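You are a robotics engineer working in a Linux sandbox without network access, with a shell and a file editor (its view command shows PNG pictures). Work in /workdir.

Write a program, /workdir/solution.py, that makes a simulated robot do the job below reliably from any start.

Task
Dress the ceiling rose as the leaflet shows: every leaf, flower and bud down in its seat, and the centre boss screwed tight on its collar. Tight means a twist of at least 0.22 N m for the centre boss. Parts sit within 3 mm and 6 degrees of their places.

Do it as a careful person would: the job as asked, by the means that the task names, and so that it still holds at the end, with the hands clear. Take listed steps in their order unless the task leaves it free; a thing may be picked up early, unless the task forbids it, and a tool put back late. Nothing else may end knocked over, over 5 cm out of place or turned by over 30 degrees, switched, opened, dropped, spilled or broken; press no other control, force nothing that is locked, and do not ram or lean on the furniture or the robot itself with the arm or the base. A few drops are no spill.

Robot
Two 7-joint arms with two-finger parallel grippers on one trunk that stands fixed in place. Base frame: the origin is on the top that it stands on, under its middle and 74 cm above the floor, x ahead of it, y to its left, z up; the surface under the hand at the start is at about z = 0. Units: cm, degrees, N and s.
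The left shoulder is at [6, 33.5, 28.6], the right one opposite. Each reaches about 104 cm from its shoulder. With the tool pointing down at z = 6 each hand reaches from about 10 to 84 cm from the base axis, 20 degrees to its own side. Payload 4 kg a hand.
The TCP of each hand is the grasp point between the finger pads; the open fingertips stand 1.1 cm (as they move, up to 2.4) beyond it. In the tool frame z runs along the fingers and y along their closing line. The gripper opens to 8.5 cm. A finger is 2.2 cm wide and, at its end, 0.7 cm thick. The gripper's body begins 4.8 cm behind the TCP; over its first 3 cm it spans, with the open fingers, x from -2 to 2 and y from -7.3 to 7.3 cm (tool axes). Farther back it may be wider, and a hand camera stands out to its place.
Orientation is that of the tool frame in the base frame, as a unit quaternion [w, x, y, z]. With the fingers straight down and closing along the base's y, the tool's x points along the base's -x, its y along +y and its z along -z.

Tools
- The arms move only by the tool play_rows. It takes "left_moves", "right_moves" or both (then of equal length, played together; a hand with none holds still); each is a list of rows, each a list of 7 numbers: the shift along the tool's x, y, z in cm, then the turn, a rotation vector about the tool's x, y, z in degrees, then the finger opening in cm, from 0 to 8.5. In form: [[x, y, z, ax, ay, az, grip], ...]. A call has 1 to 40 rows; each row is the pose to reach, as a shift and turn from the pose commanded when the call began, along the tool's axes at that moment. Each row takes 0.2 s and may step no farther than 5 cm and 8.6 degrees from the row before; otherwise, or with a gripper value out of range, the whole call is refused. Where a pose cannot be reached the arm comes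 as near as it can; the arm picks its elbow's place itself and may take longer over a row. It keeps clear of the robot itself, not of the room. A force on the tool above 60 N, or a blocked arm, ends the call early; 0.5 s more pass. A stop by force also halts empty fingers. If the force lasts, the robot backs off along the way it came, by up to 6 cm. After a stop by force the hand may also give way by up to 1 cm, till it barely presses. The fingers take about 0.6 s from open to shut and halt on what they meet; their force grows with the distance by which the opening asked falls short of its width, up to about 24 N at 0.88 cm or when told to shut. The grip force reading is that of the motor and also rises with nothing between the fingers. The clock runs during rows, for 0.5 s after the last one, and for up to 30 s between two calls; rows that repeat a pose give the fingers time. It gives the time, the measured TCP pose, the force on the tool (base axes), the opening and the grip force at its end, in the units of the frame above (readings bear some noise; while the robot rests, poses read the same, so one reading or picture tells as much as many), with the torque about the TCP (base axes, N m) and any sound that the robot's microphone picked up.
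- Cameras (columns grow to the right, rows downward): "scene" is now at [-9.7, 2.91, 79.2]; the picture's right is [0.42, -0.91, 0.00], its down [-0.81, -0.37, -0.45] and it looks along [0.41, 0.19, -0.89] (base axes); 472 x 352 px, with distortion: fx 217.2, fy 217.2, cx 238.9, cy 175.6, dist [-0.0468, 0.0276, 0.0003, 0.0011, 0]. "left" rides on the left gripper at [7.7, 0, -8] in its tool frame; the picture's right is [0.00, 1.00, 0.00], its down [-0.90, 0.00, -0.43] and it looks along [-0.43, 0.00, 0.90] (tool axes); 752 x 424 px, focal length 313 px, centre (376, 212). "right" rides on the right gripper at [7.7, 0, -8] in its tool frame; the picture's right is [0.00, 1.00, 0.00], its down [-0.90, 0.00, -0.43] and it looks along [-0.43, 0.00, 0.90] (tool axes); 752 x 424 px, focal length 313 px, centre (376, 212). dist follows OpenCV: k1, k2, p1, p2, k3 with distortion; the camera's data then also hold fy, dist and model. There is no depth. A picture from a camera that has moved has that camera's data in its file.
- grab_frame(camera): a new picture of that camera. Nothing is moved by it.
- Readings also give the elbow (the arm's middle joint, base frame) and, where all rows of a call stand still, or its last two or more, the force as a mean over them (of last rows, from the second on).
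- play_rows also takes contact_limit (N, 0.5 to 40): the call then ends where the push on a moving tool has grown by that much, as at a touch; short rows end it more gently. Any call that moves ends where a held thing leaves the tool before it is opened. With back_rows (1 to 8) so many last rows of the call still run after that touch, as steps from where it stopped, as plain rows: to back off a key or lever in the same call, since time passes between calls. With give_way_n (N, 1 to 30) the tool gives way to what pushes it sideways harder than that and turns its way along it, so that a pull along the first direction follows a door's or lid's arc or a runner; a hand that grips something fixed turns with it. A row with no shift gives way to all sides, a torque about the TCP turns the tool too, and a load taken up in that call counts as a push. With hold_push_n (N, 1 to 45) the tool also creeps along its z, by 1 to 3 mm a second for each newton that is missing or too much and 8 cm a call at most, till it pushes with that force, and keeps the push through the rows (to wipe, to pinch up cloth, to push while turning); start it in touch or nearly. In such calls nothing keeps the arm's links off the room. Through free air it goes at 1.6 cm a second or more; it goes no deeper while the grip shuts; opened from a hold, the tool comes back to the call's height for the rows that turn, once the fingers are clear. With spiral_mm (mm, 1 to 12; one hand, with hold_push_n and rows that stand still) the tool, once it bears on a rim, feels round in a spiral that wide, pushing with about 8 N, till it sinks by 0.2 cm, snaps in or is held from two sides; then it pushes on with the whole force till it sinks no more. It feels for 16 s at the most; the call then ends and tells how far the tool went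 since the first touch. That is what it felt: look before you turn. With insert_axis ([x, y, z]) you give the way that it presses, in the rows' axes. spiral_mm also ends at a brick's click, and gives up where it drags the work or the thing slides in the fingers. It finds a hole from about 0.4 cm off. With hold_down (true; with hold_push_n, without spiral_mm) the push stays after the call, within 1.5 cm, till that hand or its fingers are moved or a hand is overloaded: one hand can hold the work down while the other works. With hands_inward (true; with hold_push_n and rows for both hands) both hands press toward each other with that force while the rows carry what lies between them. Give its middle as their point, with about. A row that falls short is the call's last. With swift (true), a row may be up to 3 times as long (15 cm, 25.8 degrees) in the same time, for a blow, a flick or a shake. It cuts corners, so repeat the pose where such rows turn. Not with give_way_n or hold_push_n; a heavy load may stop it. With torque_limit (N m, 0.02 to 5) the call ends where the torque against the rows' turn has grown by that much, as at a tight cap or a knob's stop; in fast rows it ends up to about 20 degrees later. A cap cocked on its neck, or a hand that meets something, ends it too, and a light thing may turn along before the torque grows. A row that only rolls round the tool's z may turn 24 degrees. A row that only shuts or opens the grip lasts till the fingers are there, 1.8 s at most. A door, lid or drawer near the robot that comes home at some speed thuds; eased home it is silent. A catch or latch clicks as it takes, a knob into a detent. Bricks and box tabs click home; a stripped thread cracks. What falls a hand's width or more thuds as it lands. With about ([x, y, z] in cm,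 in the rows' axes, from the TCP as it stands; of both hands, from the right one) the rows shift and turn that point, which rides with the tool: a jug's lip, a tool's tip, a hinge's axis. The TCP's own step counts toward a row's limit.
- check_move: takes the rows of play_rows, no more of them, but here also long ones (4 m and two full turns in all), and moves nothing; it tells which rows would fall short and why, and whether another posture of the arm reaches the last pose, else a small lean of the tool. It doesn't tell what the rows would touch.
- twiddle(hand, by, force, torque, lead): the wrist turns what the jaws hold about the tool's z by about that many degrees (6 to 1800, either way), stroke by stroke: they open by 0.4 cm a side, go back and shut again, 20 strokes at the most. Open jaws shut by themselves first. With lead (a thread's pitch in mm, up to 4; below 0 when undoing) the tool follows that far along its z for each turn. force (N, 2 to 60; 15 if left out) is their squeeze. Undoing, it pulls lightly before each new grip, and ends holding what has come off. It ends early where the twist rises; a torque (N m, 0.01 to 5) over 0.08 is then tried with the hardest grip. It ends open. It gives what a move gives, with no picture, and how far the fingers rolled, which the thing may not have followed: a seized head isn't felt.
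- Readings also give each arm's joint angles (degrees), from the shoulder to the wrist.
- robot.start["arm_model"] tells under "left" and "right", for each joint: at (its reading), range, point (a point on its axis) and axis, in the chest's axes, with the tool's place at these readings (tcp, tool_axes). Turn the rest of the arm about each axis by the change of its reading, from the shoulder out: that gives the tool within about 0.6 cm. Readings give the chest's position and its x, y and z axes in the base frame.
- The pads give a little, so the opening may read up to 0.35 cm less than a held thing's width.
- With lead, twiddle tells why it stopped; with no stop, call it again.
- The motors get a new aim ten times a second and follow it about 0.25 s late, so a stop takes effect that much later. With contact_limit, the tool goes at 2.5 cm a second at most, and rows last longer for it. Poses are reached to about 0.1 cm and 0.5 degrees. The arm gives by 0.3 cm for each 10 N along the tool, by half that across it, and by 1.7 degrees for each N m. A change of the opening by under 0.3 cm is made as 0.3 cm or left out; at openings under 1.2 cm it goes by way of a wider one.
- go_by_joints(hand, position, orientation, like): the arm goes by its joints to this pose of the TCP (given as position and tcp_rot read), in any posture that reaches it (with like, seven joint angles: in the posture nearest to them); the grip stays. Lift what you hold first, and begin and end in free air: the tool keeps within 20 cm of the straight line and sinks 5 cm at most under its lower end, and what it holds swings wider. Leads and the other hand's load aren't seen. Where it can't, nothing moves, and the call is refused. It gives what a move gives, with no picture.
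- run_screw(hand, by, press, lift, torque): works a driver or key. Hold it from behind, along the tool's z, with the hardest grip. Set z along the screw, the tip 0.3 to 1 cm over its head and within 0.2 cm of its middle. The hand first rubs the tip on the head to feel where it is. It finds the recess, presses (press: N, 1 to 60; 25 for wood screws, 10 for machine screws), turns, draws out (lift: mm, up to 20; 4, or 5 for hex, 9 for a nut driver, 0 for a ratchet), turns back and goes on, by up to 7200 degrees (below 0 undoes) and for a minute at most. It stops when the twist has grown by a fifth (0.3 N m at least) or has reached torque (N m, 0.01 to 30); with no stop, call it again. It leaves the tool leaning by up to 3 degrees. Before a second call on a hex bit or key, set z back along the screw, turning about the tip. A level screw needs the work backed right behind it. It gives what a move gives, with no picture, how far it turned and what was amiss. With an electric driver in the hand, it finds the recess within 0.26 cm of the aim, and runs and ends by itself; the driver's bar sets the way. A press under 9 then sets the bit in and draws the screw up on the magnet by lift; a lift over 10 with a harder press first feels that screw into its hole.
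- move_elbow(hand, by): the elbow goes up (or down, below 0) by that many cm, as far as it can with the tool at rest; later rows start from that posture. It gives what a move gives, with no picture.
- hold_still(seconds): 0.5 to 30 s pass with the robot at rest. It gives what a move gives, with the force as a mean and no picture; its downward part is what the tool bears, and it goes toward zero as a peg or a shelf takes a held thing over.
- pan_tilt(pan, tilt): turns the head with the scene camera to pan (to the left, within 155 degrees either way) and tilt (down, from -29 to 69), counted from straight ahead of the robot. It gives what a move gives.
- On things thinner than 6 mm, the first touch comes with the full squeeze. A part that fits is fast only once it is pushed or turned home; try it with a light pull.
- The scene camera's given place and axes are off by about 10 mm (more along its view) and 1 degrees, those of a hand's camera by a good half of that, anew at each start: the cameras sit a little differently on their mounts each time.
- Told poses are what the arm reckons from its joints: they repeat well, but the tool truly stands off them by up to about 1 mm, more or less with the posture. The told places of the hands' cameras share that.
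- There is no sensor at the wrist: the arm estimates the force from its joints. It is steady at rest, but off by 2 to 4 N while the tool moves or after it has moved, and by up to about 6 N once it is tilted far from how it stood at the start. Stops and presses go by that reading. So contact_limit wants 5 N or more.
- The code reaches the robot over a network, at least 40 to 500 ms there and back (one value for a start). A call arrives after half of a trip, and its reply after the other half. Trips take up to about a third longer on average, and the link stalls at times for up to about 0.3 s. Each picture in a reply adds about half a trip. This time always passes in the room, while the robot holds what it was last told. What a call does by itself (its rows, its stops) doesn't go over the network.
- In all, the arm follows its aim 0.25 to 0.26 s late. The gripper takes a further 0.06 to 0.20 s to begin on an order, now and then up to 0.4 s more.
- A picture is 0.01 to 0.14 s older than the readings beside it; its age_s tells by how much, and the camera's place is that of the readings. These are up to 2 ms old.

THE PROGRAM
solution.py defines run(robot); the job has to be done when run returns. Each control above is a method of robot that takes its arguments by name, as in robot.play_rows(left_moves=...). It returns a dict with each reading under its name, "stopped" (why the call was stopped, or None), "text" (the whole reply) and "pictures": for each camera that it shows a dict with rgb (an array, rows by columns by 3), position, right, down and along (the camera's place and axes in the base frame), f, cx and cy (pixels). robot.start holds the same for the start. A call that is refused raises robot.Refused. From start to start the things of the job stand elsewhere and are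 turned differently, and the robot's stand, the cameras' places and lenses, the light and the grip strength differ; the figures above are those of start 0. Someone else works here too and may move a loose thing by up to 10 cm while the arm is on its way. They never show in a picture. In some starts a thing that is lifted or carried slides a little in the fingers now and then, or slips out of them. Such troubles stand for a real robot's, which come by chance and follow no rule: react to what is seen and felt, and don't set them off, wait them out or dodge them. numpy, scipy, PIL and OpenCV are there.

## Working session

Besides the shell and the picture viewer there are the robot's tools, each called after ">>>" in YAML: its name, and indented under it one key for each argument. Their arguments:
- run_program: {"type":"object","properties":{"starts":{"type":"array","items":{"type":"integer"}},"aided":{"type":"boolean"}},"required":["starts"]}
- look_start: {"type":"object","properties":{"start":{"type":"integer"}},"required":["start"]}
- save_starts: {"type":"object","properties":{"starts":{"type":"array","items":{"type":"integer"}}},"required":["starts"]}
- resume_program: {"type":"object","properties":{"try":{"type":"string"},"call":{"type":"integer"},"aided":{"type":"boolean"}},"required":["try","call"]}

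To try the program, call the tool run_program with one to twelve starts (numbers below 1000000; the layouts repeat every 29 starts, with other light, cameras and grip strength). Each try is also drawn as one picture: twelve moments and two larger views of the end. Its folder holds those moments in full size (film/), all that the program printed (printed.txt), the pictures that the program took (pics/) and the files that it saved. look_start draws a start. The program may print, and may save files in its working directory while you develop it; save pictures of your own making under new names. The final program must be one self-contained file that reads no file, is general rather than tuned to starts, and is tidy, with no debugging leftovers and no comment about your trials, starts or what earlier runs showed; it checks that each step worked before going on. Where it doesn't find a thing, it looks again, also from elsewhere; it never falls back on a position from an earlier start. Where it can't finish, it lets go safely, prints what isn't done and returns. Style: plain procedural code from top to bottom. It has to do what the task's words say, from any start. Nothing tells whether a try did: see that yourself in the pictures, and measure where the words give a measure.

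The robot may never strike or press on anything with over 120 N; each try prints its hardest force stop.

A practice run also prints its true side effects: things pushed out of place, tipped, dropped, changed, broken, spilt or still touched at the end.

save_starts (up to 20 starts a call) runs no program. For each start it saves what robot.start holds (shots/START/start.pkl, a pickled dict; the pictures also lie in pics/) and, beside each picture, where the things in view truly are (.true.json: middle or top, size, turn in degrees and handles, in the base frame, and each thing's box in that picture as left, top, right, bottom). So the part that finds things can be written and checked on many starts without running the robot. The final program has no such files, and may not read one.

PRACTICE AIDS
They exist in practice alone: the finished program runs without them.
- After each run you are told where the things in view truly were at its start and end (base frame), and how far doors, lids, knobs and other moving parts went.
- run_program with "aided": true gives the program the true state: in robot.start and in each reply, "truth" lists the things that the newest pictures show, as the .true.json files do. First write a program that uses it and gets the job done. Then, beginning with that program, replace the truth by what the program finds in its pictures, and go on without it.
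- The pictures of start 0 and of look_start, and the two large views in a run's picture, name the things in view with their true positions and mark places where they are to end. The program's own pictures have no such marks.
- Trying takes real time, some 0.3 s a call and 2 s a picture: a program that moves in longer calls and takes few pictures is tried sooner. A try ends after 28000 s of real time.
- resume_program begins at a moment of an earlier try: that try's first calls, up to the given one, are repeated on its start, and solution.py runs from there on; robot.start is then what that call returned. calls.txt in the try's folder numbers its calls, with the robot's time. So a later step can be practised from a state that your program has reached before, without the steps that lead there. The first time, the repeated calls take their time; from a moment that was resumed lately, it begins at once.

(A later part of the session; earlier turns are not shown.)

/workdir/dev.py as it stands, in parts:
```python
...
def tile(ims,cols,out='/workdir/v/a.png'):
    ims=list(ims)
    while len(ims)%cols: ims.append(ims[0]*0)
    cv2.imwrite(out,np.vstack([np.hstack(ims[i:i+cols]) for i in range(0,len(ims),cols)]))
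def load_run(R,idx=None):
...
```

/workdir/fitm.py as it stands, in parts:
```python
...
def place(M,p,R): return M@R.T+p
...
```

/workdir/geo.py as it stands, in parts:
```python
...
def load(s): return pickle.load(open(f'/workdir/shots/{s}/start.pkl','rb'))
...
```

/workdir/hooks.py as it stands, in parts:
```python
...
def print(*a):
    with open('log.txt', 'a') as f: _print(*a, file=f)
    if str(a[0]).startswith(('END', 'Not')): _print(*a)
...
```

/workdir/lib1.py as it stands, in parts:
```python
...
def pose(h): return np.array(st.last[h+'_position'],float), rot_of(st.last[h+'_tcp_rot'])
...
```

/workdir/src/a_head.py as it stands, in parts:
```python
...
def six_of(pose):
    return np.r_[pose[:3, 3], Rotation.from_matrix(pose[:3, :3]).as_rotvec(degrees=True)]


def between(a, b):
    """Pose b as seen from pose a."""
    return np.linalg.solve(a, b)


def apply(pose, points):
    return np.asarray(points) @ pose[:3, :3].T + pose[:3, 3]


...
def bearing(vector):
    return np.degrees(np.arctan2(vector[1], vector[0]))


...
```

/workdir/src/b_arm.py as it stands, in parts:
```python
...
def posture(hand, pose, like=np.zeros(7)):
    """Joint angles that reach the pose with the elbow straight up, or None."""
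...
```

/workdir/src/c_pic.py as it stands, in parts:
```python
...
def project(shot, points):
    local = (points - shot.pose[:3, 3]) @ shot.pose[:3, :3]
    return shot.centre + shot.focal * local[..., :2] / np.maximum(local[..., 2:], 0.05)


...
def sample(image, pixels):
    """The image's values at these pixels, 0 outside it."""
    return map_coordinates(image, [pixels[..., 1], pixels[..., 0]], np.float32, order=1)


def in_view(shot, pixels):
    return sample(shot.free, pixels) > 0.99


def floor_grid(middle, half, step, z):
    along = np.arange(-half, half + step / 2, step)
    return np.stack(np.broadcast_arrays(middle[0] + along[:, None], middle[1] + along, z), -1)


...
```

```bash
cd /workdir; cat src/c_pic.py src/c_qparts.py
```

```text
# ---------------------------------------------------------------- pictures

def make_shot(picture, mount, hand_in_view):
    """A picture with its camera's corrected pose, and the pixels that the hand's balls leave free."""
    rgb, focal, centre = picture["rgb"], picture["f"], np.array([picture["cx"], picture["cy"]])
    if "dist" in picture:
        lens = np.array([[focal, 0, centre[0]], [0, picture["fy"], centre[1]], [0, 0, 1]])
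        rgb = cv2.undistort(np.ascontiguousarray(rgb), lens, np.array(picture["dist"], float))
    told = shift(*picture["position"])
    told[:3, :3] = Rotation.from_matrix(np.c_[picture["right"], picture["down"], picture["along"]]).as_matrix()
    red, green, blue = cv2.split(cv2.GaussianBlur(rgb.astype(np.float32), (0, 0), 0.6) + 3)
    tint = cv2.GaussianBlur(blue, (0, 0), 0.8) / cv2.GaussianBlur(red, (0, 0), 0.8)
    white = np.log((red + green + blue) / 3 * np.minimum(tint / 0.7, 1) ** 2 + 2)
    shot = SimpleNamespace(told=told, pose=told @ mount, focal=focal, centre=centre - 0.5, red=red, tint=tint,
                           white=white, free=np.ones(red.shape, np.uint8))
    for *place, radius in hand_in_view:
        depth = apply(np.linalg.inv(shot.pose), place)[2]
        if depth > 2:
            pixel = project(shot, np.array(place)).round().astype(int)
            cv2.circle(shot.free, pixel.tolist(), int(focal * (1.15 * radius + 0.2) / depth), 0, -1)
    return shot


def by_colour(shot):
    """The same picture with whiteness told by colour alone, for things that lie on the rose."""
    return SimpleNamespace(**{**vars(shot), "white": 2 * np.log(shot.tint.clip(0.45, 0.8))})


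def project(shot, points):
    local = (points - shot.pose[:3, 3]) @ shot.pose[:3, :3]
    return shot.centre + shot.focal * local[..., :2] / np.maximum(local[..., 2:], 0.05)


def back_project(shot, pixels, z):
    """Where the rays through these pixels meet the level z."""
    rays = level((np.reshape(pixels, (-1, 2)) - shot.centre) / shot.focal, 1) @ shot.pose[:3, :3].T
    return shot.pose[:3, 3] + rays * (z - shot.pose[2, 3]) / np.minimum(rays[:, 2:], -0.02)


def sample(image, pixels):
    """The image's values at these pixels, 0 outside it."""
    return map_coordinates(image, [pixels[..., 1], pixels[..., 0]], np.float32, order=1)


def in_view(shot, pixels):
    return sample(shot.free, pixels) > 0.99


def floor_grid(middle, half, step, z):
    along = np.arange(-half, half + step / 2, step)
    return np.stack(np.broadcast_arrays(middle[0] + along[:, None], middle[1] + along, z), -1)


def peaks(scores):
    """Place of each row's greatest score, to a fraction of a column, and that score (0 at a row's end)."""
    best = scores.argmax(1)
    inner = np.clip(best, 1, scores.shape[1] - 2)
    before, top, after = (scores[np.arange(len(scores)), inner + k] for k in (-1, 0, 1))
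    fraction = (before - after) / np.minimum(2 * (before - 2 * top + after), -1e-9)
    return inner + np.clip(fraction, -0.5, 0.5), np.where(best == inner, top, 0)


def mark_misses(shot, pose, marks):
    """Marks are (points of a model, directions in the picture, pixels): how many pixels each is off."""
    points, normals, pixels = marks
    return ((project(shot, apply(pose, points)) - pixels) * normals).sum(1)


def solve(misses, first, slack, noise):
    """The numbers that leave the least misses, each held to zero within about its slack."""
    slack = np.array(slack, float)

    def residuals(scaled):
        miss = misses((scaled - 1) * slack) / noise
        return np.r_[miss / (1 + (miss / 2) ** 2) ** 0.25, 2 * (scaled - 1)]
    return (least_squares(residuals, first / slack + 1, method="lm", ftol=1e-4, diff_step=1e-4).x - 1) * slack


# ---------------------------------------------------------------- the rose

def seat_poses(kind):
    """The places of one kind of part, in the frame of the rose."""
    if kind in ("collar", "boss"):
        return [shift(z=FLOOR + (kind == "boss") * HEIGHT["collar"])]
    radius, first = SEAT_RING[kind]
    return [turn(z=first + 60 * k) @ shift(radius, 0, FLOOR) for k in range(6)]


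def rim_pieces():
    """Both ends of short straight pieces along the middle of every rim's top, and each piece's seat number."""
    pieces, owners = [], []
    for number, (kind, seat) in enumerate((kind, seat) for kind in RIM for seat in seat_poses(kind)):
        points = apply(seat, level(RIM[kind], RIM_TOP - FLOOR))
        for a, b in zip(points, np.roll(points, -1, 0)):
            cuts = np.linspace(a, b, 2 + int(np.linalg.norm(b - a) / 1.3))
            pieces += zip(cuts[:-1], cuts[1:])
            owners += [number] * (len(cuts) - 1)
    return np.array(pieces), np.array(owners)


def ochre(shot):
    return ((shot.tint < 0.62) & (shot.red > 40) & (shot.free > 0)).astype(np.float32)


def find_disc(shot, middle, half):
    """The middle of the ochre disc, or None."""
    grid = floor_grid(middle, half + 17, 0.5, FLOOR)
    radius = np.linalg.norm(floor_grid((0, 0), 17, 0.5, 0), axis=2)
    inside, around = radius < ROSE_RADIUS, (radius > 15) & (radius < 17)
    kernel = (inside - 2.0 * around) / inside.sum()
    score = cv2.filter2D(sample(ochre(shot), project(shot, grid)), -1, kernel, borderType=cv2.BORDER_CONSTANT)
    return grid.reshape(-1, 3)[score.argmax(), :2] if score.max() > 0.45 else None


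def find_rims(shot, middle):
    """A first pose of the rose, from the dark lines that the rims draw."""
    grid = floor_grid(middle, 17, 0.2, RIM_TOP - 0.2)
    pixels = project(shot, grid)
    light = np.log(sample(shot.red, pixels) + 5)
    usable = cv2.erode(sample(ochre(shot), pixels), np.ones((5, 5)))
    dark = (cv2.GaussianBlur(light, (0, 0), 2.5) - cv2.GaussianBlur(light, (0, 0), 1)) * usable
    found = []
    for yaw in range(-30, 30, 2):
        drawing = np.zeros((141, 141), np.float32)
        cv2.polylines(drawing, (apply(turn(z=yaw), rim_pieces()[0])[..., 1::-1] / 0.2 + 70.5).astype(np.int32), False, 1)
        match = cv2.matchTemplate(dark, cv2.GaussianBlur(drawing, (0, 0), 1), cv2.TM_CCORR)
        _, score, _, (column, row) = cv2.minMaxLoc(match)
        found.append((score, *grid[row + 70, column + 70, :2], yaw))
    _, x, y, yaw = max(found)
    return shift(x, y) @ turn(z=yaw)


def rim_shading(offsets, slant):
    """How the brightness runs across a rim: its top, the wall that faces the camera, the shade at its foot."""
    wall = slant[:, None] * (RIM_TOP - FLOOR)
    before, behind = offsets - RIM_HALF_WIDTH, -offsets - RIM_HALF_WIDTH
    floor = -0.24 * np.exp(-np.where(offsets > 0, before - wall, behind + wall).clip(0) / 0.3)
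    on_wall = -0.2 - 0.28 * before / (wall + 0.05)
    return np.where(np.abs(offsets) < RIM_HALF_WIDTH, 0, np.where((before > 0) & (before < wall), on_wall, floor))


def rim_marks(shot, rose, reach):
    """Where the rims lie in the picture. Over a wide reach all pieces of a seat decide together."""
    step, span, steps = 0.025, 24, round(reach / 0.025)
    pieces, owners = rim_pieces()
    along, middle = pieces[:, 1] - pieces[:, 0], pieces.mean(1)
    across = np.cross(along, [0, 0, 1]) / np.linalg.norm(along, axis=1, keepdims=True)
    sight = between(rose, shot.pose)[:3, 3] - middle
    slant = (sight * across).sum(1) / sight[:, 2]
    across *= np.where(slant < 0, -1, 1)[:, None]
    spots = middle[:, None] + along[:, None] * np.linspace(-0.3, 0.3, 7)[:, None]
    offsets = np.arange(-span - steps, span + steps + 1) * step
    pixels = project(shot, apply(rose, spots[:, :, None] + across[:, None, None] * offsets[:, None]))
    seen = gaussian_filter1d(np.log(sample(shot.red, pixels).mean(1) + 5), 1, order=1, mode="nearest").clip(-0.1, 0.1)
    fine = rim_shading(np.arange(-5 * span, 5 * span + 1) * step / 5, np.abs(slant))
    wanted = gaussian_filter1d(fine, 10, order=1, mode="nearest")[:, ::5]
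    wanted /= np.linalg.norm(wanted, axis=1, keepdims=True)
    scores = np.einsum("pok,pk->po", np.lib.stride_tricks.sliding_window_view(seen, 2 * span + 1, 1), wanted)
    clear = sample(ochre(shot), pixels[:, :, steps + 10:-steps - 10]).mean((1, 2)) > 0.8
    place, strength = peaks(scores)
    if reach > 0.15:
        moves = floor_grid((0, 0), 0.7 * reach, 2 * step, 0).reshape(-1, 3)
        for members in ((owners == number) & clear for number in np.unique(owners)):
            columns = (across[members] @ moves.T / step + steps).round().astype(int)
            votes = np.take_along_axis(scores[members], columns, 1).sum(0)
            place[members], strength[members] = columns[:, votes.argmax()], votes.max() / (members.sum() + 6)
    good = clear & (strength > 0.025)
    ends = project(shot, apply(rose, pieces[good]))
    normals = (ends[:, 1] - ends[:, 0])[:, ::-1] * [1, -1]
    found = middle + across * ((place - steps) * step)[:, None]
    return middle[good], normals / np.linalg.norm(normals, axis=1, keepdims=True), project(shot, apply(rose, found[good]))


def fit_rose(shot, rose, slack, reaches):
    """The rose's pose as this one picture shows it, and the marks that agree with it."""
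    change = np.zeros(6)
    for reach in reaches:
        marks = rim_marks(shot, rose @ offset(change), reach)
        change = solve(lambda six: mark_misses(shot, rose @ offset(six), marks), change, slack, 0.3 + 3 * reach)
    agree = np.abs(mark_misses(shot, rose @ offset(change), marks)) < 1.5
    return rose @ offset(change), tuple(column[agree] for column in marks)


def fit_mount(shots, marks, rose):
    """The camera's true seat on the hand and the rose's pose, from views of the rose all round."""
    def misses(numbers):
        for shot in shots:
            shot.pose = shot.told @ offset(numbers)
        pose = rose @ shift(*numbers[6:8]) @ turn(*numbers[8:])
        return np.concatenate([mark_misses(shot, pose, seen) for shot, seen in zip(shots, marks)])
    numbers = solve(misses, np.zeros(11), (1.5, 1.5, 1.5, 1.2, 1.2, 1.2, 5, 5, 0.1, 0.1, 5), 1.0)
    return offset(numbers), rose @ shift(*numbers[6:8]) @ turn(z=numbers[10]), np.median(np.abs(misses(numbers)))


# ---------------------------------------------------------------- the loose parts

def new_part(kind, place, rest=np.eye(4)):
    """A part whose pose is place @ rest: place is level, rest is the way it stands or lies there."""
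    return SimpleNamespace(kind=kind, place=place, rest=rest, points=apply(rest, SHAPE[kind]), score=0.0)


def lying(kind):
    return shift(-HEIGHT[kind] / 2, 0, WIDTH[kind] / 2) @ turn(y=90)


def lies(part):
    return lean(part.rest) > 45


def is_round(part):
    return part.kind != "leaf" and not lies(part)


def outline(shot, pose, points, count=60):
    """Points along the outline of a convex model in the picture, with outward directions and pixels."""
    pixels = project(shot, apply(pose, points))
    corners = cv2.convexHull(pixels.astype(np.float32), returnPoints=False)[:, 0]
    corners = np.r_[corners, corners[0]]
    edges = np.diff(pixels[corners], axis=0)
    lengths = np.linalg.norm(edges, axis=1) + 1e-9
    run = np.interp((np.arange(count) + 0.5) / count * lengths.sum(), np.r_[0, lengths.cumsum()], np.arange(len(corners)))
    edge, share = run.astype(int), run[:, None] % 1
    spots = points[corners[edge]] * (1 - share) + points[corners[edge + 1]] * share
    return spots, edges[edge, ::-1] * [1, -1] / lengths[edge, None], project(shot, apply(pose, spots))


def pixels_per_cm(shot, pose):
    return shot.focal / max(2.0, between(shot.pose, pose)[2, 3])


def outline_marks(shot, pose, points, reach):
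    """Where the white ends, within reach cm of the model's outline."""
    spots, normals, pixels = outline(shot, pose, points)
    half = 1.5 + reach * pixels_per_cm(shot, pose)
    offsets = np.arange(-half, half + 0.01, 0.5)
    lines = pixels[:, None] + normals[:, None] * offsets[:, None]
    across = np.stack([sample(shot.white, lines + k * normals[:, None, ::-1] * [1, -1]) for k in (-1, 0, 1)]).mean(0)
    fall = -gaussian_filter1d(np.exp(0.5 * (across - across.mean())), 1.5, order=1, mode="nearest") * 4
    place, strength = peaks(np.where(fall > 0, fall, 0) * (1 + 0.3 * offsets / half))
    good = (strength > 0.06) & in_view(shot, lines).all(1)
    return spots[good], normals[good], (pixels + normals * (0.5 * place - half)[:, None])[good]


def contrast(shot, pose, points):
    """How well a white thing on darker ground fills this outline (0 to 1), and the share of it in view."""
    _, normals, pixels = outline(shot, pose, points)
    step = normals * (1.2 + 0.12 * pixels_per_cm(shot, pose))
    seen = in_view(shot, pixels - step) & in_view(shot, pixels + step)
    drop = sample(shot.white, pixels - step) - sample(shot.white, pixels + step)
    return (drop[seen] / 0.6).clip(-0.3, 1).sum() / max(1, seen.sum()), seen.mean()


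def brass_seen(shot, part):
    """How much of the boss's foot shows as brass (0 to 1)."""
    pixels = project(shot, apply(part.place @ part.rest, lathe((1.1, 0.1), (1.1, 0.4))))
    return min(1, 5 * (sample(shot.tint, pixels) < 0.55)[in_view(shot, pixels)].sum() / len(pixels))


def rate_part(shots, part):
    scores = []
    for shot in shots:
        score, share = contrast(shot, part.place, part.points)
        if part.kind == "boss" and lies(part):
            score += 0.25 * brass_seen(shot, part) - 0.15
        if share > 0.6:
            scores.append(score - 0.3 * (1 - share))
    part.score = np.mean(sorted(scores)[-3:]) if scores else 0.0


def fit_part(shots, part, reaches):
    """Move the part over its level till its outline lies on the edges in these pictures."""
    for reach in reaches:
        marks = [outline_marks(shot, part.place, part.points, reach) for shot in shots]

        def moved(numbers):
            return part.place @ shift(*numbers[:2]) @ turn(z=numbers[2])

        def misses(numbers):
            pose = moved(numbers)
            return np.concatenate([mark_misses(shot, pose, seen) for shot, seen in zip(shots, marks)])
        part.place = moved(solve(misses, np.zeros(3), (2, 2, 0.01 if is_round(part) else 30), 0.7))
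    rate_part(shots, part)


def white_patches(shot, z):
    """Middle, direction, length and width of each white patch of a part's size, seen on the level z."""
    step = min(0.25, 0.008 * (shot.pose[2, 3] - z))
    grid = floor_grid(shot.pose[:2, 3] + shot.pose[:2, 2] * 0.5 * shot.pose[2, 3], 1.3 * (shot.pose[2, 3] - z), step, z)
    pixels = project(shot, grid)
    seen = in_view(shot, pixels)
    white = cv2.GaussianBlur(sample(shot.white, pixels), (0, 0), 0.15 / step)
    window = np.ones((int(7 / step) | 1,) * 2, np.uint8)
    above = (white - cv2.dilate(cv2.erode(np.where(cv2.erode(np.uint8(seen), window[:9, :9]), white, 9), window), window)) * seen
    patches = []
    for threshold in (0.7, 0.95, 1.2):
        for contour in cv2.findContours(np.uint8(above > threshold), cv2.RETR_EXTERNAL, cv2.CHAIN_APPROX_SIMPLE)[0]:
            m = cv2.moments(contour)
            if 1 < m["m00"] * step**2 < 45:
                spread, axes = np.linalg.eigh(np.array([[m["mu02"], m["mu11"]], [m["mu11"], m["mu20"]]]) / m["m00"])
                middle = grid[0, 0, :2] + step * np.array([m["m01"], m["m10"]]) / m["m00"]
                patches.append((middle, bearing(axes[:, 1]), *(4 * step * np.sqrt(spread[::-1].clip(0)))))
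    return patches


def guesses(shot, z):
    """The parts that the white patches might be."""
    for middle, yaw, length, width in white_patches(shot, z + 1.3):
        place = shift(*middle, z) @ turn(z=yaw)
        if width < 2.6 and length < 4:
            yield new_part("bud", place)
        if 2.2 < width < 4.5 and length < 5.5:
            yield new_part("flower", place)
        if 4.5 < width and length < 7.5:
            yield new_part("collar", place)
        if 2.5 < width < 5.3 and 5.3 < length < 9:
            yield from (new_part("leaf", place @ turn(z=flip)) for flip in (0, 180))
        if 2.8 < width < 4.8 and 3.4 < length < 6.3:
            options = [new_part("boss", place @ turn(z=spin), lying("boss")) for spin in range(0, 360, 30)]
            yield max(options, key=lambda part: brass_seen(shot, part) + contrast(shot, part.place, part.points)[0])


def alike(a, b):
    turned = abs(bearing(between(a.place, b.place)[:, 0])) > 30 and not is_round(a)
    return a.kind == b.kind and apart(a.place, b.place) < 0.7 and not turned


def find_parts(shots, shows, known):
    """Parts besides the known ones; shows(shot, place) tells whether a picture shows that place on the table."""
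    tried, parts = [], list(known)
    for part in (part for shot in shots for part in guesses(shot, 0) if shows(shot, part.place)):
        if not any(alike(part, other) for other in tried + known):
            fit_part([shot for shot in shots if shows(shot, part.place)], part, (0.7, 0.4, 0.2))
            tried.append(part)
    for part in sorted(tried, key=lambda part: -part.score):
        if part.score > 0.7 and all(apart(part.place, other.place) > 2.8 for other in parts):
            parts.append(part)
    return parts


def part_posts(part):
    """Posts (x, y, radius, top) that enclose the part."""
    if part.kind == "leaf":
        posts = [(-3.1, 0, 0.85, 1.6), (-1.5, 0, 1.55, 2), (0.6, 0, 2, 2), (2.2, 0, 1.6, 1.9)]
    elif lies(part):
        half, top = (HEIGHT[part.kind] - WIDTH[part.kind]) / 2 + 0.2, WIDTH[part.kind]
        posts = [(-half, 0, top / 2, top), (0, 0, top / 2, top), (half, 0, top / 2, top)]
    else:
        posts = [(0, 0, WIDTH[part.kind] / 2, 0.8 * HEIGHT[part.kind]), (0, 0, WIDTH[part.kind] / 4, HEIGHT[part.kind])]
    posts = np.array(posts, float)
    return np.c_[apply(part.place, level(posts[:, :2], 0))[:, :2], posts[:, 2], posts[:, 3] + part.place[2, 3]]


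def part_balls(part):
    """Balls, in the frame of the part's place, that cover its underside."""
    return level(cv2.convexHull(part.points[:, :2].astype(np.float32))[::2, 0], 0.3) @ np.eye(3, 4) + [0, 0, 0, 0.3]


# ---------------------------------------------------------------- the leaflet and other things that stay

def least_white(shots, grid):
    """For each spot of the table, how much whiter than the table it is in the picture that shows it darkest."""
    layers = []
    for shot in shots:
        pixels = project(shot, grid)
        seen = in_view(shot, pixels) & (np.linalg.norm(grid - shot.pose[:3, 3], axis=2) < 1.7 * shot.pose[2, 3])
        white = sample(shot.white, pixels)
        layers.append(np.where(seen, white - np.percentile(white[seen], 25), np.inf))
    return np.nan_to_num(np.min(layers, 0), posinf=0).astype(np.float32)


def find_leaflet(white, grid):
    """The middle of the leaflet's lower edge, with x pointing to its back, or None."""
    spots, found = floor_grid((0, 0), 25, 0.5, 0), []
    for yaw in range(-40, 41):
        x, y, _ = np.moveaxis(apply(turn(z=-yaw), spots), 2, 0)
        inside = (x > 0) & (x < 1.5) & (np.abs(y) < LEAFLET_HALF_WIDTH)
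        outside = (np.abs(x + 0.25) < 1.75) & (np.abs(y) < LEAFLET_HALF_WIDTH + 3) & ~inside
        score = cv2.filter2D(white.clip(0, 1), -1, inside / inside.sum() - outside / outside.sum())
        found.append((score.max(), *grid.reshape(-1, 3)[score.argmax(), :2], yaw))
    score, x, y, yaw = max(found)
    return shift(x, y) @ turn(z=yaw) if score > 0.45 else None


def leaflet_posts(leaflet):
    posts = []
    for x, radius in ((0.7, 1), (2.2, 1.2), (4, 1.5), (6.2, 1.8), (9, 2.2), (13, 3), (18, 4), (24, 4)):
        side = LEAFLET_HALF_WIDTH + 1 - radius
        top = min(LEAFLET_HEIGHT, 1 + x * LEAFLET_HEIGHT / LEAFLET_DEPTH)
        posts += [(*apply(leaflet, (x, y, 0))[:2], radius, top) for y in np.linspace(-side, side, int(1.4 * side / radius) + 2)]
    return np.array(posts)


def decor_posts(white, grid):
    """Posts on white things that are larger than any part."""
    solid = cv2.morphologyEx(np.uint8(white > 0.85), cv2.MORPH_CLOSE, np.ones((3, 3)))
    solid = cv2.morphologyEx(solid, cv2.MORPH_OPEN, cv2.getStructuringElement(cv2.MORPH_ELLIPSE, (15, 15)))
    spots = grid[::4, ::4][solid[::4, ::4] > 0]
    return np.c_[spots[:, :2], np.full(len(spots), 2.0), np.full(len(spots), 4.5)]


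def rose_posts(rose):
    """The disc with its rims, the stud and the plate's corners."""
    posts = [(0, 0, ROSE_RADIUS, FLOOR), (0, 0, 0.4, STUD_TOP)] + [(x, y, 4.5, RIM_TOP) for x, y in ring(9.5, 24)]
    for quarter in range(4):
        edge = apply(turn(z=90 * quarter), level([(PLATE_HALF - 1.3, y) for y in np.linspace(-13.7, 13.7, 15)], 0))
        posts += [(x, y, 1.5, PLATE_TOP) for x, y, _ in edge]
    posts = np.array(posts)
    return np.c_[apply(rose, level(posts[:, :2], 0))[:, :2], posts[:, 2:]]
```

```bash
cd /workdir; cat hooks.py dev.py lg.py sh.py; ls runs; ls runs/015_start15 | head -20
```

```text
import pickle as _pk, time as _tm
np.set_printoptions(precision=2, suppress=True, linewidth=220)
_print = print
def print(*a):
    with open('log.txt', 'a') as f: _print(*a, file=f)
    if str(a[0]).startswith(('END', 'Not')): _print(*a)
class _Spy:
    def __init__(s, r): s.r = r; s.start = r.start; s.Refused = r.Refused; s.last = r.start; s.n = 0; s.calls = 0; s.truth = None; s.tag=''
    def __getattr__(s, name):
        def f(**k):
            s.calls += 1
            try: r = getattr(s.r, name)(**k)
            except s.Refused as e:
                print('   REFUSED', s.calls, name, str(e)[:150]); raise
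            if 'truth' in r: s.truth = r['truth']
            if name == 'grab_frame':
                c = k['camera']; p = dict(r['pictures'][c]); p['rgb'] = cv2.imencode('.png', np.ascontiguousarray(p['rgb']))[1].tobytes(); J = _J[0]
                import sys
                _pk.dump({'pic': p, 'hand': c, 'truth': r.get('truth'), 'call': s.calls, 'mount': J.mount.get(c), 'rose': J.rose.get(c), 'why': sys._getframe(2).f_code.co_name, 'held': J.held, 'plan': getattr(J, 'plan', None),
                          'loose': J.loose, 'seated': J.seated, 'fixtures': J.fixtures,
                          'last': {a: b for a, b in s.last.items() if a not in ('pictures', 'truth', 'text', 'arm_model')}}, open(f'p{s.n:03d}.pkl', 'wb')); s.n += 1
            elif 'left_position' in r:
                s.last = r
                odd = {a: b for a, b in r.items() if not a.startswith(('left_', 'right_', 'chest', 'head', 't', 'pictures', 'stopped')) and 'allow' not in a and 'so far' not in a}
                if (r['stopped'] and 'as much as was asked' not in r['stopped']) or odd: print('   NOTE', s.calls, name, r['stopped'], str(odd)[:200])
            return r
        return f
_J = []
_begin = begin
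def begin(robot):
    _J.append(_begin(robot)); return _J[-1]
def _wrap(name, before=None, after=None):
    old = globals()[name]
    def f(*a, **k):
        if before: before(*a, **k)
        r = old(*a, **k)
        if after: after(r, *a, **k)
        return r
    globals()[name] = f
def _true(xy):
    T = _J[0].robot.truth
    if not T: return ''
    if min(np.hypot(t['centre'][0] - xy[0], t['centre'][1] - xy[1]) for t in T) > 2: return ''
    t = min(T, key=lambda t: np.hypot(t['centre'][0] - xy[0], t['centre'][1] - xy[1]))
    return f"true {t['name'][8:]} d{np.array(t['centre'][:2]) - xy[:2]} z{t['foot_top_z'][0]} tilt{t['tilt']}"
def _mv(job, p):
    job.plan = p
    _pk.dump({k: v for k, v in vars(job).items() if k not in ('robot', 'reading')}, open(f'job{job.robot.calls:04d}.pkl', 'wb'))
    print(f"MOVE c{job.robot.calls} p{job.robot.n} t{job.reading['t']:.0f} {p.part.kind} {p.hand} {p.place[:2,3].round(1)} pitch{p.hold.pitch} w{p.hold.width} -> {p.seat[1] if p.seat else p.goal[:2,3].round()} s{p.score:.1f}")
_wrap('make_move', _mv)
_wrap('pick_up', None, lambda r, job, p: r or print('   PICK FAILED', job.robot.calls, opening(job, p.hand), round(p.part.score, 2)))
_wrap('lower', None, lambda r, job, *a: print(f"   sink {r:.2f} w{opening(job, job.held.hand)}"))
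_wrap('look_about', lambda job, h, p: print('   LOOK ABOUT', job.robot.calls, job.robot.n, p[:3, 3]), lambda r, job, *a: print('   loose', len(job.loose), 'seated', len(job.seated)))
_wrap('look_round', None, lambda r, job: print('ROUND', job.robot.calls, ' '.join(f"{k}{sum(p.kind == k for p in job.loose)}" for k in ORDER)))
_wrap('travel', None, lambda r, job, h, g: r or print('   TRAVEL FAILED', job.robot.calls, h, g[:3, 3]))
_wrap('find_way', None, lambda r, job, h, g, **k: r is None or len(r) == 1 or print('   via', len(r) - 1))
_wrap('rose_in', None, lambda r, job, h, s: setattr(job, 'dr', r) or (r is job.rose[h] and print('   NO LOCAL ROSE')))
_LF = []
_wrap('fit_part', None, lambda r, shots, part, re: _LF.__setitem__(slice(None), [part]))
def _sits(r, job, h, shot, seat):
    s = job.dr @ seat_poses(seat[0])[seat[1]]; print(f"   sits {r} {_LF[0].score:.2f} {between(s, _LF[0].place)[:2,3]} {_true((job.rose[h] @ seat_poses(seat[0])[seat[1]])[:3,3])}")
_wrap('sits', None, _sits)
_run = run
def run(robot):
    _J.clear(); _t = _tm.process_time(); spy = _Spy(robot)
    try: _run(spy)
    finally: print('END', spy.calls, spy.n, spy.last['t'], 'seated', len(_J[0].seated), 'cpu', round(_tm.process_time() - _t))
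import pickle,glob,time,sys,os
exec(''.join(open(f).read() for f in sorted(glob.glob('/workdir/src/[a-z]_*.py'))))
np.set_printoptions(precision=3,suppress=True,linewidth=200)
def pose_from(l,h):
    return tool_pose(SimpleNamespace(reading=l),h)
def load_shot(f,mount=np.eye(4)):
    d=pickle.load(open(f,'rb')); h=d.get('hand','left')
    if isinstance(d['pic']['rgb'],bytes): d['pic']['rgb']=cv2.imdecode(np.frombuffer(d['pic']['rgb'],'u1'),1)
    if h=='scene': s=make_shot(d['pic'],np.eye(4),[])
    else:
        T=pose_from(d['last'],h)
        s=make_shot(d['pic'],mount,balls_at(T,finger_balls(d['last'][h+'_width']))); s.tool=T; s.width=d['last'][h+'_width']
    s.rgb=d['pic']['rgb']; s.truth=d.get('truth'); s.hand=h; s.name=f; s.last=d['last']
    return s
def canvas(s,k=2):
    im=np.ascontiguousarray(s.rgb[:,:,::-1]).copy(); im[s.free==0]//=2; im[s.free==0,0]+=50
    return cv2.resize(im,None,fx=k,fy=k,interpolation=cv2.INTER_CUBIC)
def dots(im,px,col,k=2,r=1):
    for q in px: cv2.circle(im,tuple(int(round(v*16)) for v in np.clip((q+.5)*k-.5,-1e4,1e4)),r*16,col,-1,cv2.LINE_AA,4)
def poly(im,px,col,k=2,closed=True):
    cv2.polylines(im,[np.round(np.clip((px+.5)*k-.5,-1e4,1e4)*16).astype('i4')],closed,col,1,cv2.LINE_AA,4)
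def tile(ims,cols,out='/workdir/v/a.png'):
    ims=list(ims)
    while len(ims)%cols: ims.append(ims[0]*0)
    cv2.imwrite(out,np.vstack([np.hstack(ims[i:i+cols]) for i in range(0,len(ims),cols)]))
def load_run(R,idx=None):
    F=sorted(glob.glob(R+'/p[0-9][0-9][0-9].pkl'))
    M={};Ro={}
    for f in F[:60]:
        d=pickle.load(open(f,'rb'))
        if d.get('rose') is not None: M[d['hand']]=d['mount']; Ro[d['hand']]=d['rose']
    out=[]
    for i,f in enumerate(F):
        if idx is not None and i not in idx: continue
        d=pickle.load(open(f,'rb')); s=load_shot(f,M.get(d['hand'],np.eye(4))); s.rose=Ro.get(d['hand']); s.cal=d.get('rose') is None; s.i=i; s.call=d['call']; out.append(s)
    return out
def label(im,t): cv2.putText(im,str(t),(5,20),0,0.6,(0,255,0),2); return im
def plain(s,k=0.6): return label(cv2.resize(np.ascontiguousarray(s.rgb[::-1,::-1,::-1]),(int(752*k),int(424*k)),interpolation=cv2.INTER_AREA),os.path.basename(s.name)[:-4])
RUNS=['012_start15','012_start19','013_start0','013_start7','013_start20','013_start23','013_start26']
def survey_shots(R): return [s for s in load_run('runs/'+R) if s.hand!='scene' and not s.cal and s.pose[2,3]>38]
def truth_of(shots):
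    T={}
    for s in shots:
        for t in s.truth or []: T[tuple(t['centre'])]=t
    return list(T.values())
def load_any(R,i):
    f=glob.glob('runs/'+R+'*')[0]+'/p%03d.pkl'%i; d=pickle.load(open(f,'rb')); s=load_shot(f,d['mount'] if d['mount'] is not None else np.eye(4))
    for k in ('rose','why','held','plan','loose','seated','fixtures','call'): setattr(s,k,d.get(k))
    s.i=i; return s
def crop(s,centre,half=4.5,n=300,lines=(),marks=(),gamma=0.7,img=None):
    c=project(s,np.array(centre,float)); kk=n/(2*half*pixels_per_cm(s,shift(*centre)))
    M=np.array([[kk,0,n/2-kk*c[0]],[0,kk,n/2-kk*c[1]]]); im=(255*(s.rgb[:,:,::-1]/255)**gamma).astype('u1') if img is None else cv2.cvtColor(img,8)
    im=cv2.warpAffine(im,M,(n,n),flags=cv2.INTER_CUBIC)
    for o,col in zip(lines,((0,255,0),(0,0,255),(255,0,0))): poly(im,o*kk+M[:,2],col,1)
    for m in marks: dots(im,m*kk+M[:,2],(0,0,255),1,1)
    cv2.putText(im,str(s.i),(3,14),0,0.5,(0,255,0),1); return im
import sys,glob,re
for f in sorted(g for a in sys.argv[1:] for g in glob.glob('/workdir/runs/'+a+'*/log.txt')):
    print('=====',f.split('/')[-2]); blocks=re.split(r'\n(?=MOVE|END|ROUND|Not|FINAL)',open(f).read()); n=0
    for b in blocks:
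        L=[l for l in b.strip().split('\n') if not l.startswith(('   via','left [','right [')) and 'None {.stops so far'.replace('.',chr(39)) not in l]
        if not L: continue
        sk=[float(l.split()[1]) for l in L if l.startswith('   sink')]
        ok=L[0].startswith('MOVE') and len(sk)==1 and (sk[0]<0.2 or 'boss' in L[0]) and all(l.startswith(('   sink','   sits True','   hand True')) or 'twiddle' in l for l in L[1:]) and not re.search('tilt[1-9]',b)
        if ok and 'twiddle' in b: print('  boss',sk,re.findall(r"rolled': ([\d.]+)",b),[l for l in L if 'sits' in l]); continue
        if ok: n+=1; continue
        out=[]
        for l in L:
            l=l.strip().replace('; the commanded pose is now the measured one {}','').replace('the twist at the wrist rose to the torque asked for','TQ')
            if l.startswith('sink') and out and out[-1].startswith('sink'): out[-1]+=' '+l.split()[1]
            else: out.append(' '.join(l.split()[:2]) if l.startswith('sink') else l[:150])
        print(' | '.join(out)[:900])
    print('clean moves',n)
from dev import *
R=glob.glob('runs/'+sys.argv[1]+'*')[0]; idx=eval('list(np.r_['+sys.argv[2]+'])'); k=float(sys.argv[3]) if len(sys.argv)>3 else 0.6
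tile([plain(s,k) for s in load_run(R,idx)],int(1850/752/k))
002_start1
004_start7
005_start11
006_start11
007_start11
008_start11
009_start11
010_start11
011_start11
012_start15
012_start19
013_start0
013_start12
013_start20
013_start23
013_start26
013_start7
014_start23
015_start0
015_start12
015_start15
015_start19
015_start20
015_start7
calls.txt
film
film.png
job0244.pkl
job0291.pkl
job0326.pkl
job0368.pkl
job0401.pkl
job0462.pkl
job0498.pkl
log.txt
p000.pkl
p001.pkl
p002.pkl
p003.pkl
p004.pkl
p005.pkl
p006.pkl
p007.pkl
p008.pkl
```

```bash
cd /workdir; python3 lg.py 015_start15 | cut -c1-700 | head -20; sed -n 286,335p runs/015_start15/calls.txt | cut -c1-260
```

```text
===== 015_start15
TRAVEL FAILED 39 left [15.23 13.17 10.  ] | TRAVEL FAILED 49 left [21.6  17.54 10.  ] | TRAVEL FAILED 168 left [-10.    30.25  34.  ]
ROUND 244 collar1 boss1 bud6 leaf6 flower6
MOVE c326 p38 t575 boss right [ 35.  -20.9] pitch0 w3.55 -> 0 s2.8 | NOTE 330 go_by_joints stopped (left hand): the arm was blocked (hand on something outside); the commanded pose is now the measured one {'stops so far' | NOTE 358 play_rows stopped in row 5 (right hand): the held thing left the tool; the commanded pose is now the measured one {'stops so far': 1} | LOOK ABOUT 359 40 [ 34.94 -21.27   7.68] | loose 19 seated 1
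MOVE c368 p42 t645 boss left [ 31.4 -24.9] pitch0 w3.55 -> [ 31. -25.] s2.7 | NOTE 399 play_rows stopped in row 16 (left hand): the force on the tool changed by as much as was asked; the commanded pose now lies on the row's line | sink 0.04
MOVE c401 p44 t707 boss right [ 31.  -24.9] pitch26 w3.55 -> [ 31. -25.] s3.1 | REFUSED 432 go_by_joints it found no way there; nothing moved | REFUSED 441 go_by_joints it found no way there; nothing moved | REFUSED 449 go_by_joints it found no way there; nothing moved | TRAVEL FAILED 449 right [ 30.99 -26.13   6.79] | NOTE 460 play_rows stopped in row 14 (right hand): the force on the tool changed by as much as was asked; the commanded pose now lies on the row's lin | sink 0.13
MOVE c462 p46 t821 boss left [ 27.  -32.9] pitch26 w3.55 -> [ 31. -25.] s3.1 | NOTE 496 play_rows stopped in row 13 (left hand): the force on the tool changed by as much as was asked; the commanded pose now lies on the row's line | sink 0.13
MOVE c498 p48 t888 boss right [ 31.  -24.9] pitch0 w3.55 -> 0 s2.7 | NOTE 505 go_by_joints stopped (left hand): the force on the tool passed its limit at 60 N (the readings are from after the stop); the commanded pose i | LOOK ABOUT 521 49 [ 30.97 -24.94   0.  ] | loose 19 seated 1 | PICK FAILED 528 8.53 0.02 | TRAVEL FAILED 624 right [21.83  8.63 34.  ] | TRAVEL FAILED 624 right [16.99 16.13 34.  ] | TRAVEL FAILED 624 right [22.57  6.58 34.  ]
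ROUND 650 collar0 boss0 bud6 leaf6 flower7
ROUND 770 collar0 boss0 bud6 leaf6 flower7
Not finished: a boss could not be brought to its seat
END 770 80 1343.8 seated 1 cpu 35
clean moves 2
286 490.6 s play_rows
287 497.1 s play_rows
288 498.9 s play_rows
289 500.9 s play_rows
290 502.2 s go_by_joints
291 502.5 s grab_frame
292 504.8 s play_rows
293 506.4 s go_by_joints
294 508.0 s go_by_joints
295 509.6 s go_by_joints
296 511.2 s go_by_joints
297 512.8 s go_by_joints
298 514.4 s go_by_joints
299 515.9 s go_by_joints
300 517.7 s go_by_joints
301 517.9 s grab_frame
302 519.9 s play_rows
303 520.2 s grab_frame
304 523.1 s play_rows
305 524.9 s play_rows
306 526.7 s play_rows
307 529.2 s go_by_joints
308 531.2 s go_by_joints
309 533.2 s go_by_joints
310 535.2 s go_by_joints
311 537.4 s go_by_joints
312 539.7 s go_by_joints
313 542.8 s go_by_joints
314 546.1 s go_by_joints
315 549.7 s go_by_joints
316 552.2 s go_by_joints
317 554.4 s go_by_joints
318 556.8 s go_by_joints
319 558.8 s go_by_joints
320 561.0 s go_by_joints
321 563.6 s go_by_joints
322 565.6 s go_by_joints
323 568.0 s play_rows
324 571.1 s play_rows
325 572.7 s play_rows
326 574.7 s play_rows
327 577.2 s play_rows
328 582.2 s go_by_joints
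329 583.9 s go_by_joints
330 585.8 s go_by_joints
331 587.2 s play_rows
332 589.2 s go_by_joints
333 590.6 s go_by_joints
334 591.9 s go_by_joints
335 593.4 s go_by_joints
```

```bash
cd /workdir; python3 lg.py 015_start0 | cut -c1-700 | head -5; sed -n 222,262p runs/015_start0/calls.txt | cut -c1-260; cat runs/015_start0/printed.txt | tail -5
```

```text
===== 015_start0
ROUND 183 collar1 boss1 bud6 leaf6 flower6
MOVE c217 p35 t348 boss left [35.4 55.6] pitch26 w3.55 -> [33. 49.] s3.2 | REFUSED 235 go_by_joints it found no way there; nothing moved | NOTE 240 go_by_joints stopped (left hand): the force on the tool passed its limit at 71 N (the readings are from after the stop); the commanded pose i | REFUSED 247 go_by_joints it found no way there; nothing moved | TRAVEL FAILED 247 left [34.2  48.96  6.79] | REFUSED 249 go_by_joints it found no way there; nothing moved | NOTE 262 play_rows stopped in row 16 (left hand): the force on the tool changed by as much as was asked; the commanded pose now lies on the row's line | sink 0.05
MOVE c264 p37 t432 boss left [33. 53.] pitch0 w3.55 -> 0 s3.3 | NOTE 291 play_rows stopped in row 7 (left hand): the force on the tool changed by as much as was asked; the commanded pose now lies on the row's line, | sink 0.56 | NOTE 293 twiddle TQ {'stops so far': '1, the hardest at 71 N', 'fingers rolled': 630.0, 'strokes': 6} | NOTE 294 twiddle TQ {'stops so far': '1, the hardest at 71 N', 'fingers rolled': 1.0, 'strokes': 2} | sits False 0.30 [0.07 0.12]
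MOVE c301 p41 t628 bud left [42.8 -0.4] pitch0 w1.8 -> 0 s3.5 | NOTE 325 play_rows stopped in row 12 (left hand): the force on the tool changed by as much as was asked; the commanded pose now lies on the row's line | sink 0.03 | sits True 1.00 [0.01 0.03] true bud d[0.04 0.02] z2.6 tilt0
222 353.7 s grab_frame
223 355.4 s play_rows
224 356.6 s play_rows
225 357.8 s play_rows
226 358.9 s play_rows
227 359.0 s grab_frame
228 361.7 s play_rows
229 363.3 s play_rows
230 364.9 s play_rows
231 366.2 s play_rows
232 368.4 s go_by_joints
233 370.4 s go_by_joints
234 372.5 s go_by_joints
235 374.3 s go_by_joints
236 376.1 s go_by_joints
237 377.6 s go_by_joints
238 379.6 s go_by_joints
239 381.4 s go_by_joints
240 382.7 s play_rows
241 385.6 s go_by_joints
242 387.9 s go_by_joints
243 389.9 s go_by_joints
244 391.9 s go_by_joints
245 394.2 s go_by_joints
246 395.7 s play_rows
247 398.6 s go_by_joints
248 401.4 s go_by_joints
249 404.3 s go_by_joints
250 407.1 s go_by_joints
251 409.1 s go_by_joints
252 411.6 s go_by_joints
253 413.7 s go_by_joints
254 416.1 s go_by_joints
255 418.6 s go_by_joints
256 420.6 s go_by_joints
257 422.5 s go_by_joints
258 424.7 s play_rows
259 428.5 s play_rows
260 429.9 s play_rows
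261 431.7 s play_rows
262 432.9 s play_rows
END 1032 117 1704.1 seated 20 cpu 34
```

```bash
cd /workdir; ls runs/015_start15/film runs/015_start0/film; head -c 600 runs/015_start15/calls.txt; cat > t.py <<'E'
from dev import *
for R,c in (('015_start15',326),('015_start15',498),('015_start0',217)):
    J=pickle.load(open(f'runs/{R}/job{c:04d}.pkl','rb'))
    print(R,c,[ (p.kind,p.place[:2,3].round(0)) for p in J['loose'] if p.kind=='boss'], J['parked'], J['rose']['left'][:2,3]); p=J['plan']
    print(p.hand, six_of(p.place@p.hold.tool), posture(p.hand,p.place@p.hold.tool))
    if p.seat is None:
        t=p.goal@p.rest@between(p.part.rest,p.hold.tool); print(' goal',t[:3,3],t[:3,2],posture(p.hand,t))
E
python3 t.py; python3 - <<'E'
import pickle
for i in (36,37,38):
    d=pickle.load(open(f'/workdir/runs/015_start15/p{i:03d}.pkl','rb')); print(d['call'],d['why'],d['hand'],d['last'][d['hand']+'_position'],d['last'][d['hand']+'_joint angles'])
E
```

```text
runs/015_start0/film:
00_0s.png
01_44s.png
02_92s.png
03_134s.png
04_210s.png
05_329s.png
06_606s.png
07_788s.png
08_971s.png
09_1135s.png
10_1398s.png
11_1704s.png

runs/015_start15/film:
00_0s.png
01_48s.png
02_86s.png
03_138s.png
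04_221s.png
05_309s.png
06_474s.png
07_620s.png
08_765s.png
09_943s.png
10_1106s.png
11_1344s.png
1 2.3 s play_rows
2 4.1 s play_rows
3 6.5 s go_by_joints
4 8.9 s go_by_joints
5 11.2 s go_by_joints
6 13.7 s go_by_joints
7 16.1 s go_by_joints
8 17.8 s go_by_joints
9 19.5 s go_by_joints
10 21.1 s go_by_joints
11 22.9 s go_by_joints
12 24.5 s go_by_joints
13 26.1 s go_by_joints
14 27.9 s go_by_joints
15 29.6 s go_by_joints
16 31.2 s go_by_joints
17 32.8 s go_by_joints
18 34.4 s pan_tilt
19 34.7 s grab_frame
20 36.1 s pan_tilt
21 37.7 s go_by_joints
22 39.3 s go_by_joints
23 41.3 s go_by_joints
24 42.9 s go_by_joints
25 44.5 s go_by_joints
26 46.1 s go_by_joints
27 47.7 s go_by_joints
28 49.3 015_start15 326 [('boss', array([ 35., -21.]))] {'right'} [18.974 15.061]
right [ 34.974 -20.939   3.43  127.279 127.279  -0.   ] [ 22.601  31.615   0.    131.131  -0.     17.254 -67.399]
015_start15 498 [('boss', array([ 31., -25.]))] {'right'} [18.974 15.061]
right [  30.974  -24.939    3.43  -155.885   90.       0.   ] [ 17.89   29.213   0.    140.332   0.     10.455  77.89 ]
015_start0 217 [('boss', array([35., 56.]))] {'right'} [28.959 24.958]
left [  35.455   55.527    3.026 -155.94    59.617   36.002] [ 18.811  42.891   0.    112.375  33.783  43.41   32.054]
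 goal [34.21  48.958  2.61 ] [-0.899  0.    -0.438] [  15.898   71.75     0.      72.67  -165.588  -98.42     9.272]
301 pick_up left [35.59, 53.7, 9.63] [-56.2, 29.3, 1.4, 123.2, -44.0, 40.2, -45.3]
303 pick_up left [36.19, 53.21, 6.99] [-56.3, 32.9, -0.8, 124.7, -48.5, 34.8, -41.4]
350 pick_up right [34.9, -25.41, 10.17] [13.3, 19.5, -1.4, 130.2, 1.1, 30.3, 74.5]
```

View /workdir/runs/015_start15/film.png

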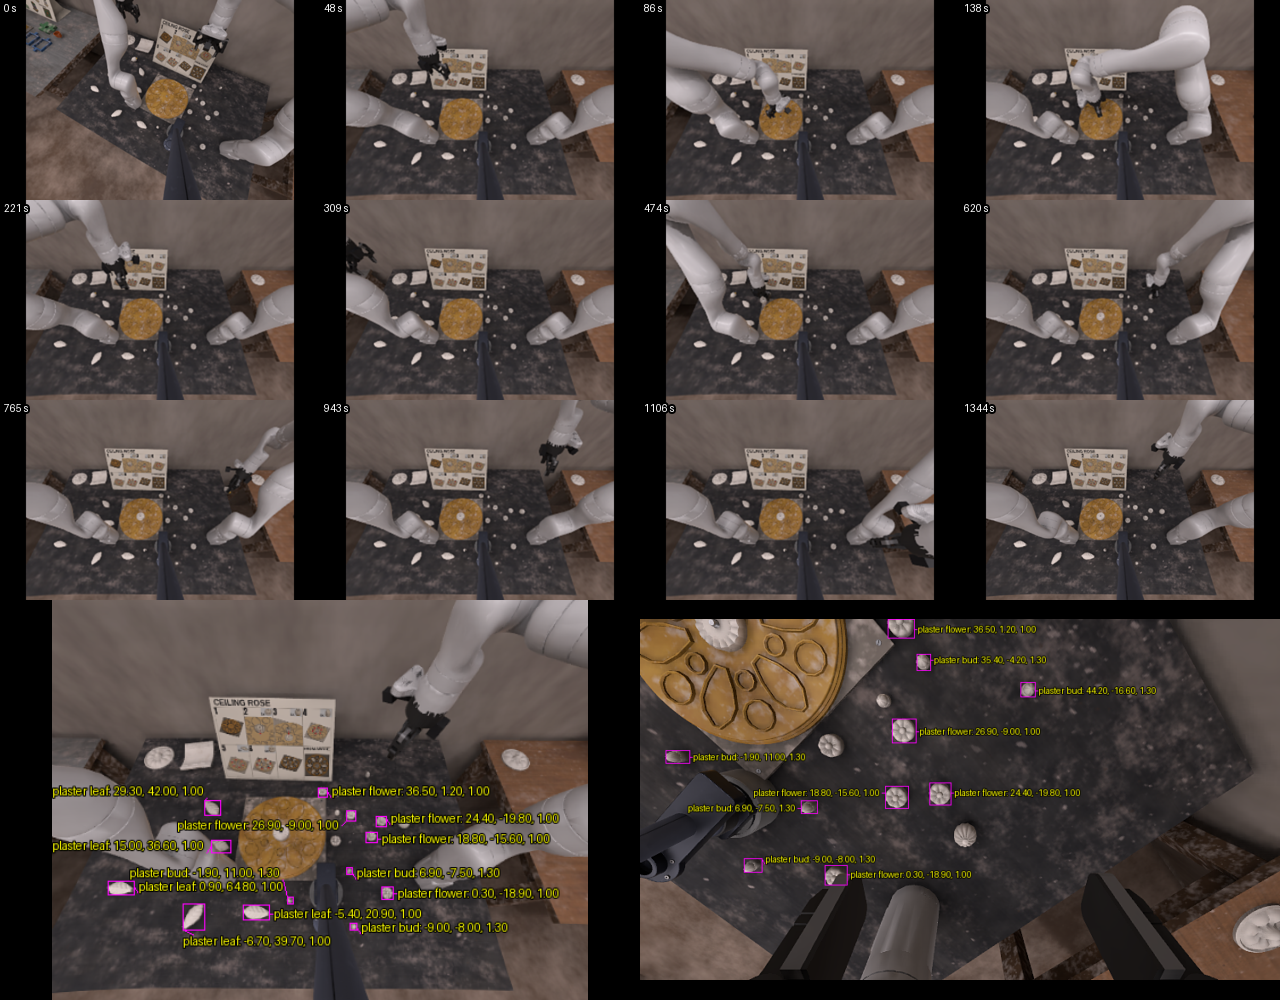

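```bash
cd /workdir; export OMP_NUM_THREADS=1; cat > t.py <<'E'
from dev import *
ims=[]
for R in ('015_start15','015_start0','015_start19','015_start20','015_start7','015_start12'):
    S=[s for s in load_run('runs/'+R,range(18,40)) if s.hand!='scene' and not s.cal and s.pose[2,3]>36]
    rose=S[0].rose; g=floor_grid(rose[:2,3],80,0.35,0)
    L=[]
    for s in S:
        px=project(s,g); ok=in_view(s,px)&(between(s.pose,np.eye(4))[2,:3]@g.reshape(-1,3).T+between(s.pose,np.eye(4))[2,3]>5).reshape(g.shape[:2])
        im=np.stack([sample(s.rgb[:,:,k].astype('f4'),px) for k in (2,1,0)],-1); im[~ok]=np.nan; L.append(im)
    im=np.nan_to_num(np.nanmedian(L,0)); im=(255*(im/255)**.7).astype('u1')[::-1,::-1].copy()
    for x in (30,40,50,60): cv2.line(im,(0,int((80-x)/.35)),(20,int((80-x)/.35)),(0,255,0)); cv2.putText(im,str(x),(22,int((80-x)/.35)),0,.4,(0,255,0))
    cv2.putText(im,R+str(rose[:2,3].round()),(100,440),0,.5,(0,255,0))
    ims.append(im)
    J=pickle.load(open(sorted(glob.glob(f'runs/{R}/job*'))[1],'rb')); p=J['plan']
    t=p.goal@p.rest@between(p.part.rest,p.hold.tool)
    print(R,rose[:2,3],bearing(rose[:,0]),p.hand,p.part.kind,'goal',t[:3,3],t[:3,2],'wrist',apply(t,[0,0,-31])-rose[:3,3], 'leaflet x',J['fixtures'][:5,0].mean()-rose[0,3])
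tile(ims,3)
E
python3 t.py 2>/dev/null
```

```text
015_start15 [18.974 15.061] -0.1924713655300786 left boss goal [ 34.974 -19.687   2.61 ] [-0.    -0.899 -0.438] wrist [16.    -6.886 16.2  ] leaflet x 23.561378115880295
015_start0 [28.959 24.958] 0.1791456017350321 left boss goal [34.21  48.958  2.61 ] [-0.899  0.    -0.438] wrist [33.114 24.    16.2  ] leaflet x 23.607642491712284
015_start19 [ 34.029 -20.069] 0.13256703157324656 right boss goal [17.562 15.123  2.966] [ 0.171  0.296 -0.94 ] wrist [-21.768  26.01   32.096] leaflet x 22.20000000000001
015_start20 [ 28.941 -15.026] 0.11361081510357574 left boss goal [40.941 10.225  2.61 ] [-0.    -0.899 -0.438] wrist [12.    53.114 16.2  ] leaflet x 23.700000000000003
015_start7 [33.96  -9.888] 0.11026605653531567 right boss goal [36.876 25.487  2.61 ] [ 0.778  0.449 -0.438] wrist [-21.213  21.443  16.2  ] leaflet x 23.20000000000001
015_start12 [24.003 20.016] -0.4306878720948513 left boss goal [20.606 51.668  2.885] [-0.15   0.087 -0.985] wrist [ 1.264 28.961 33.414] leaflet x 24.83776904194644
```

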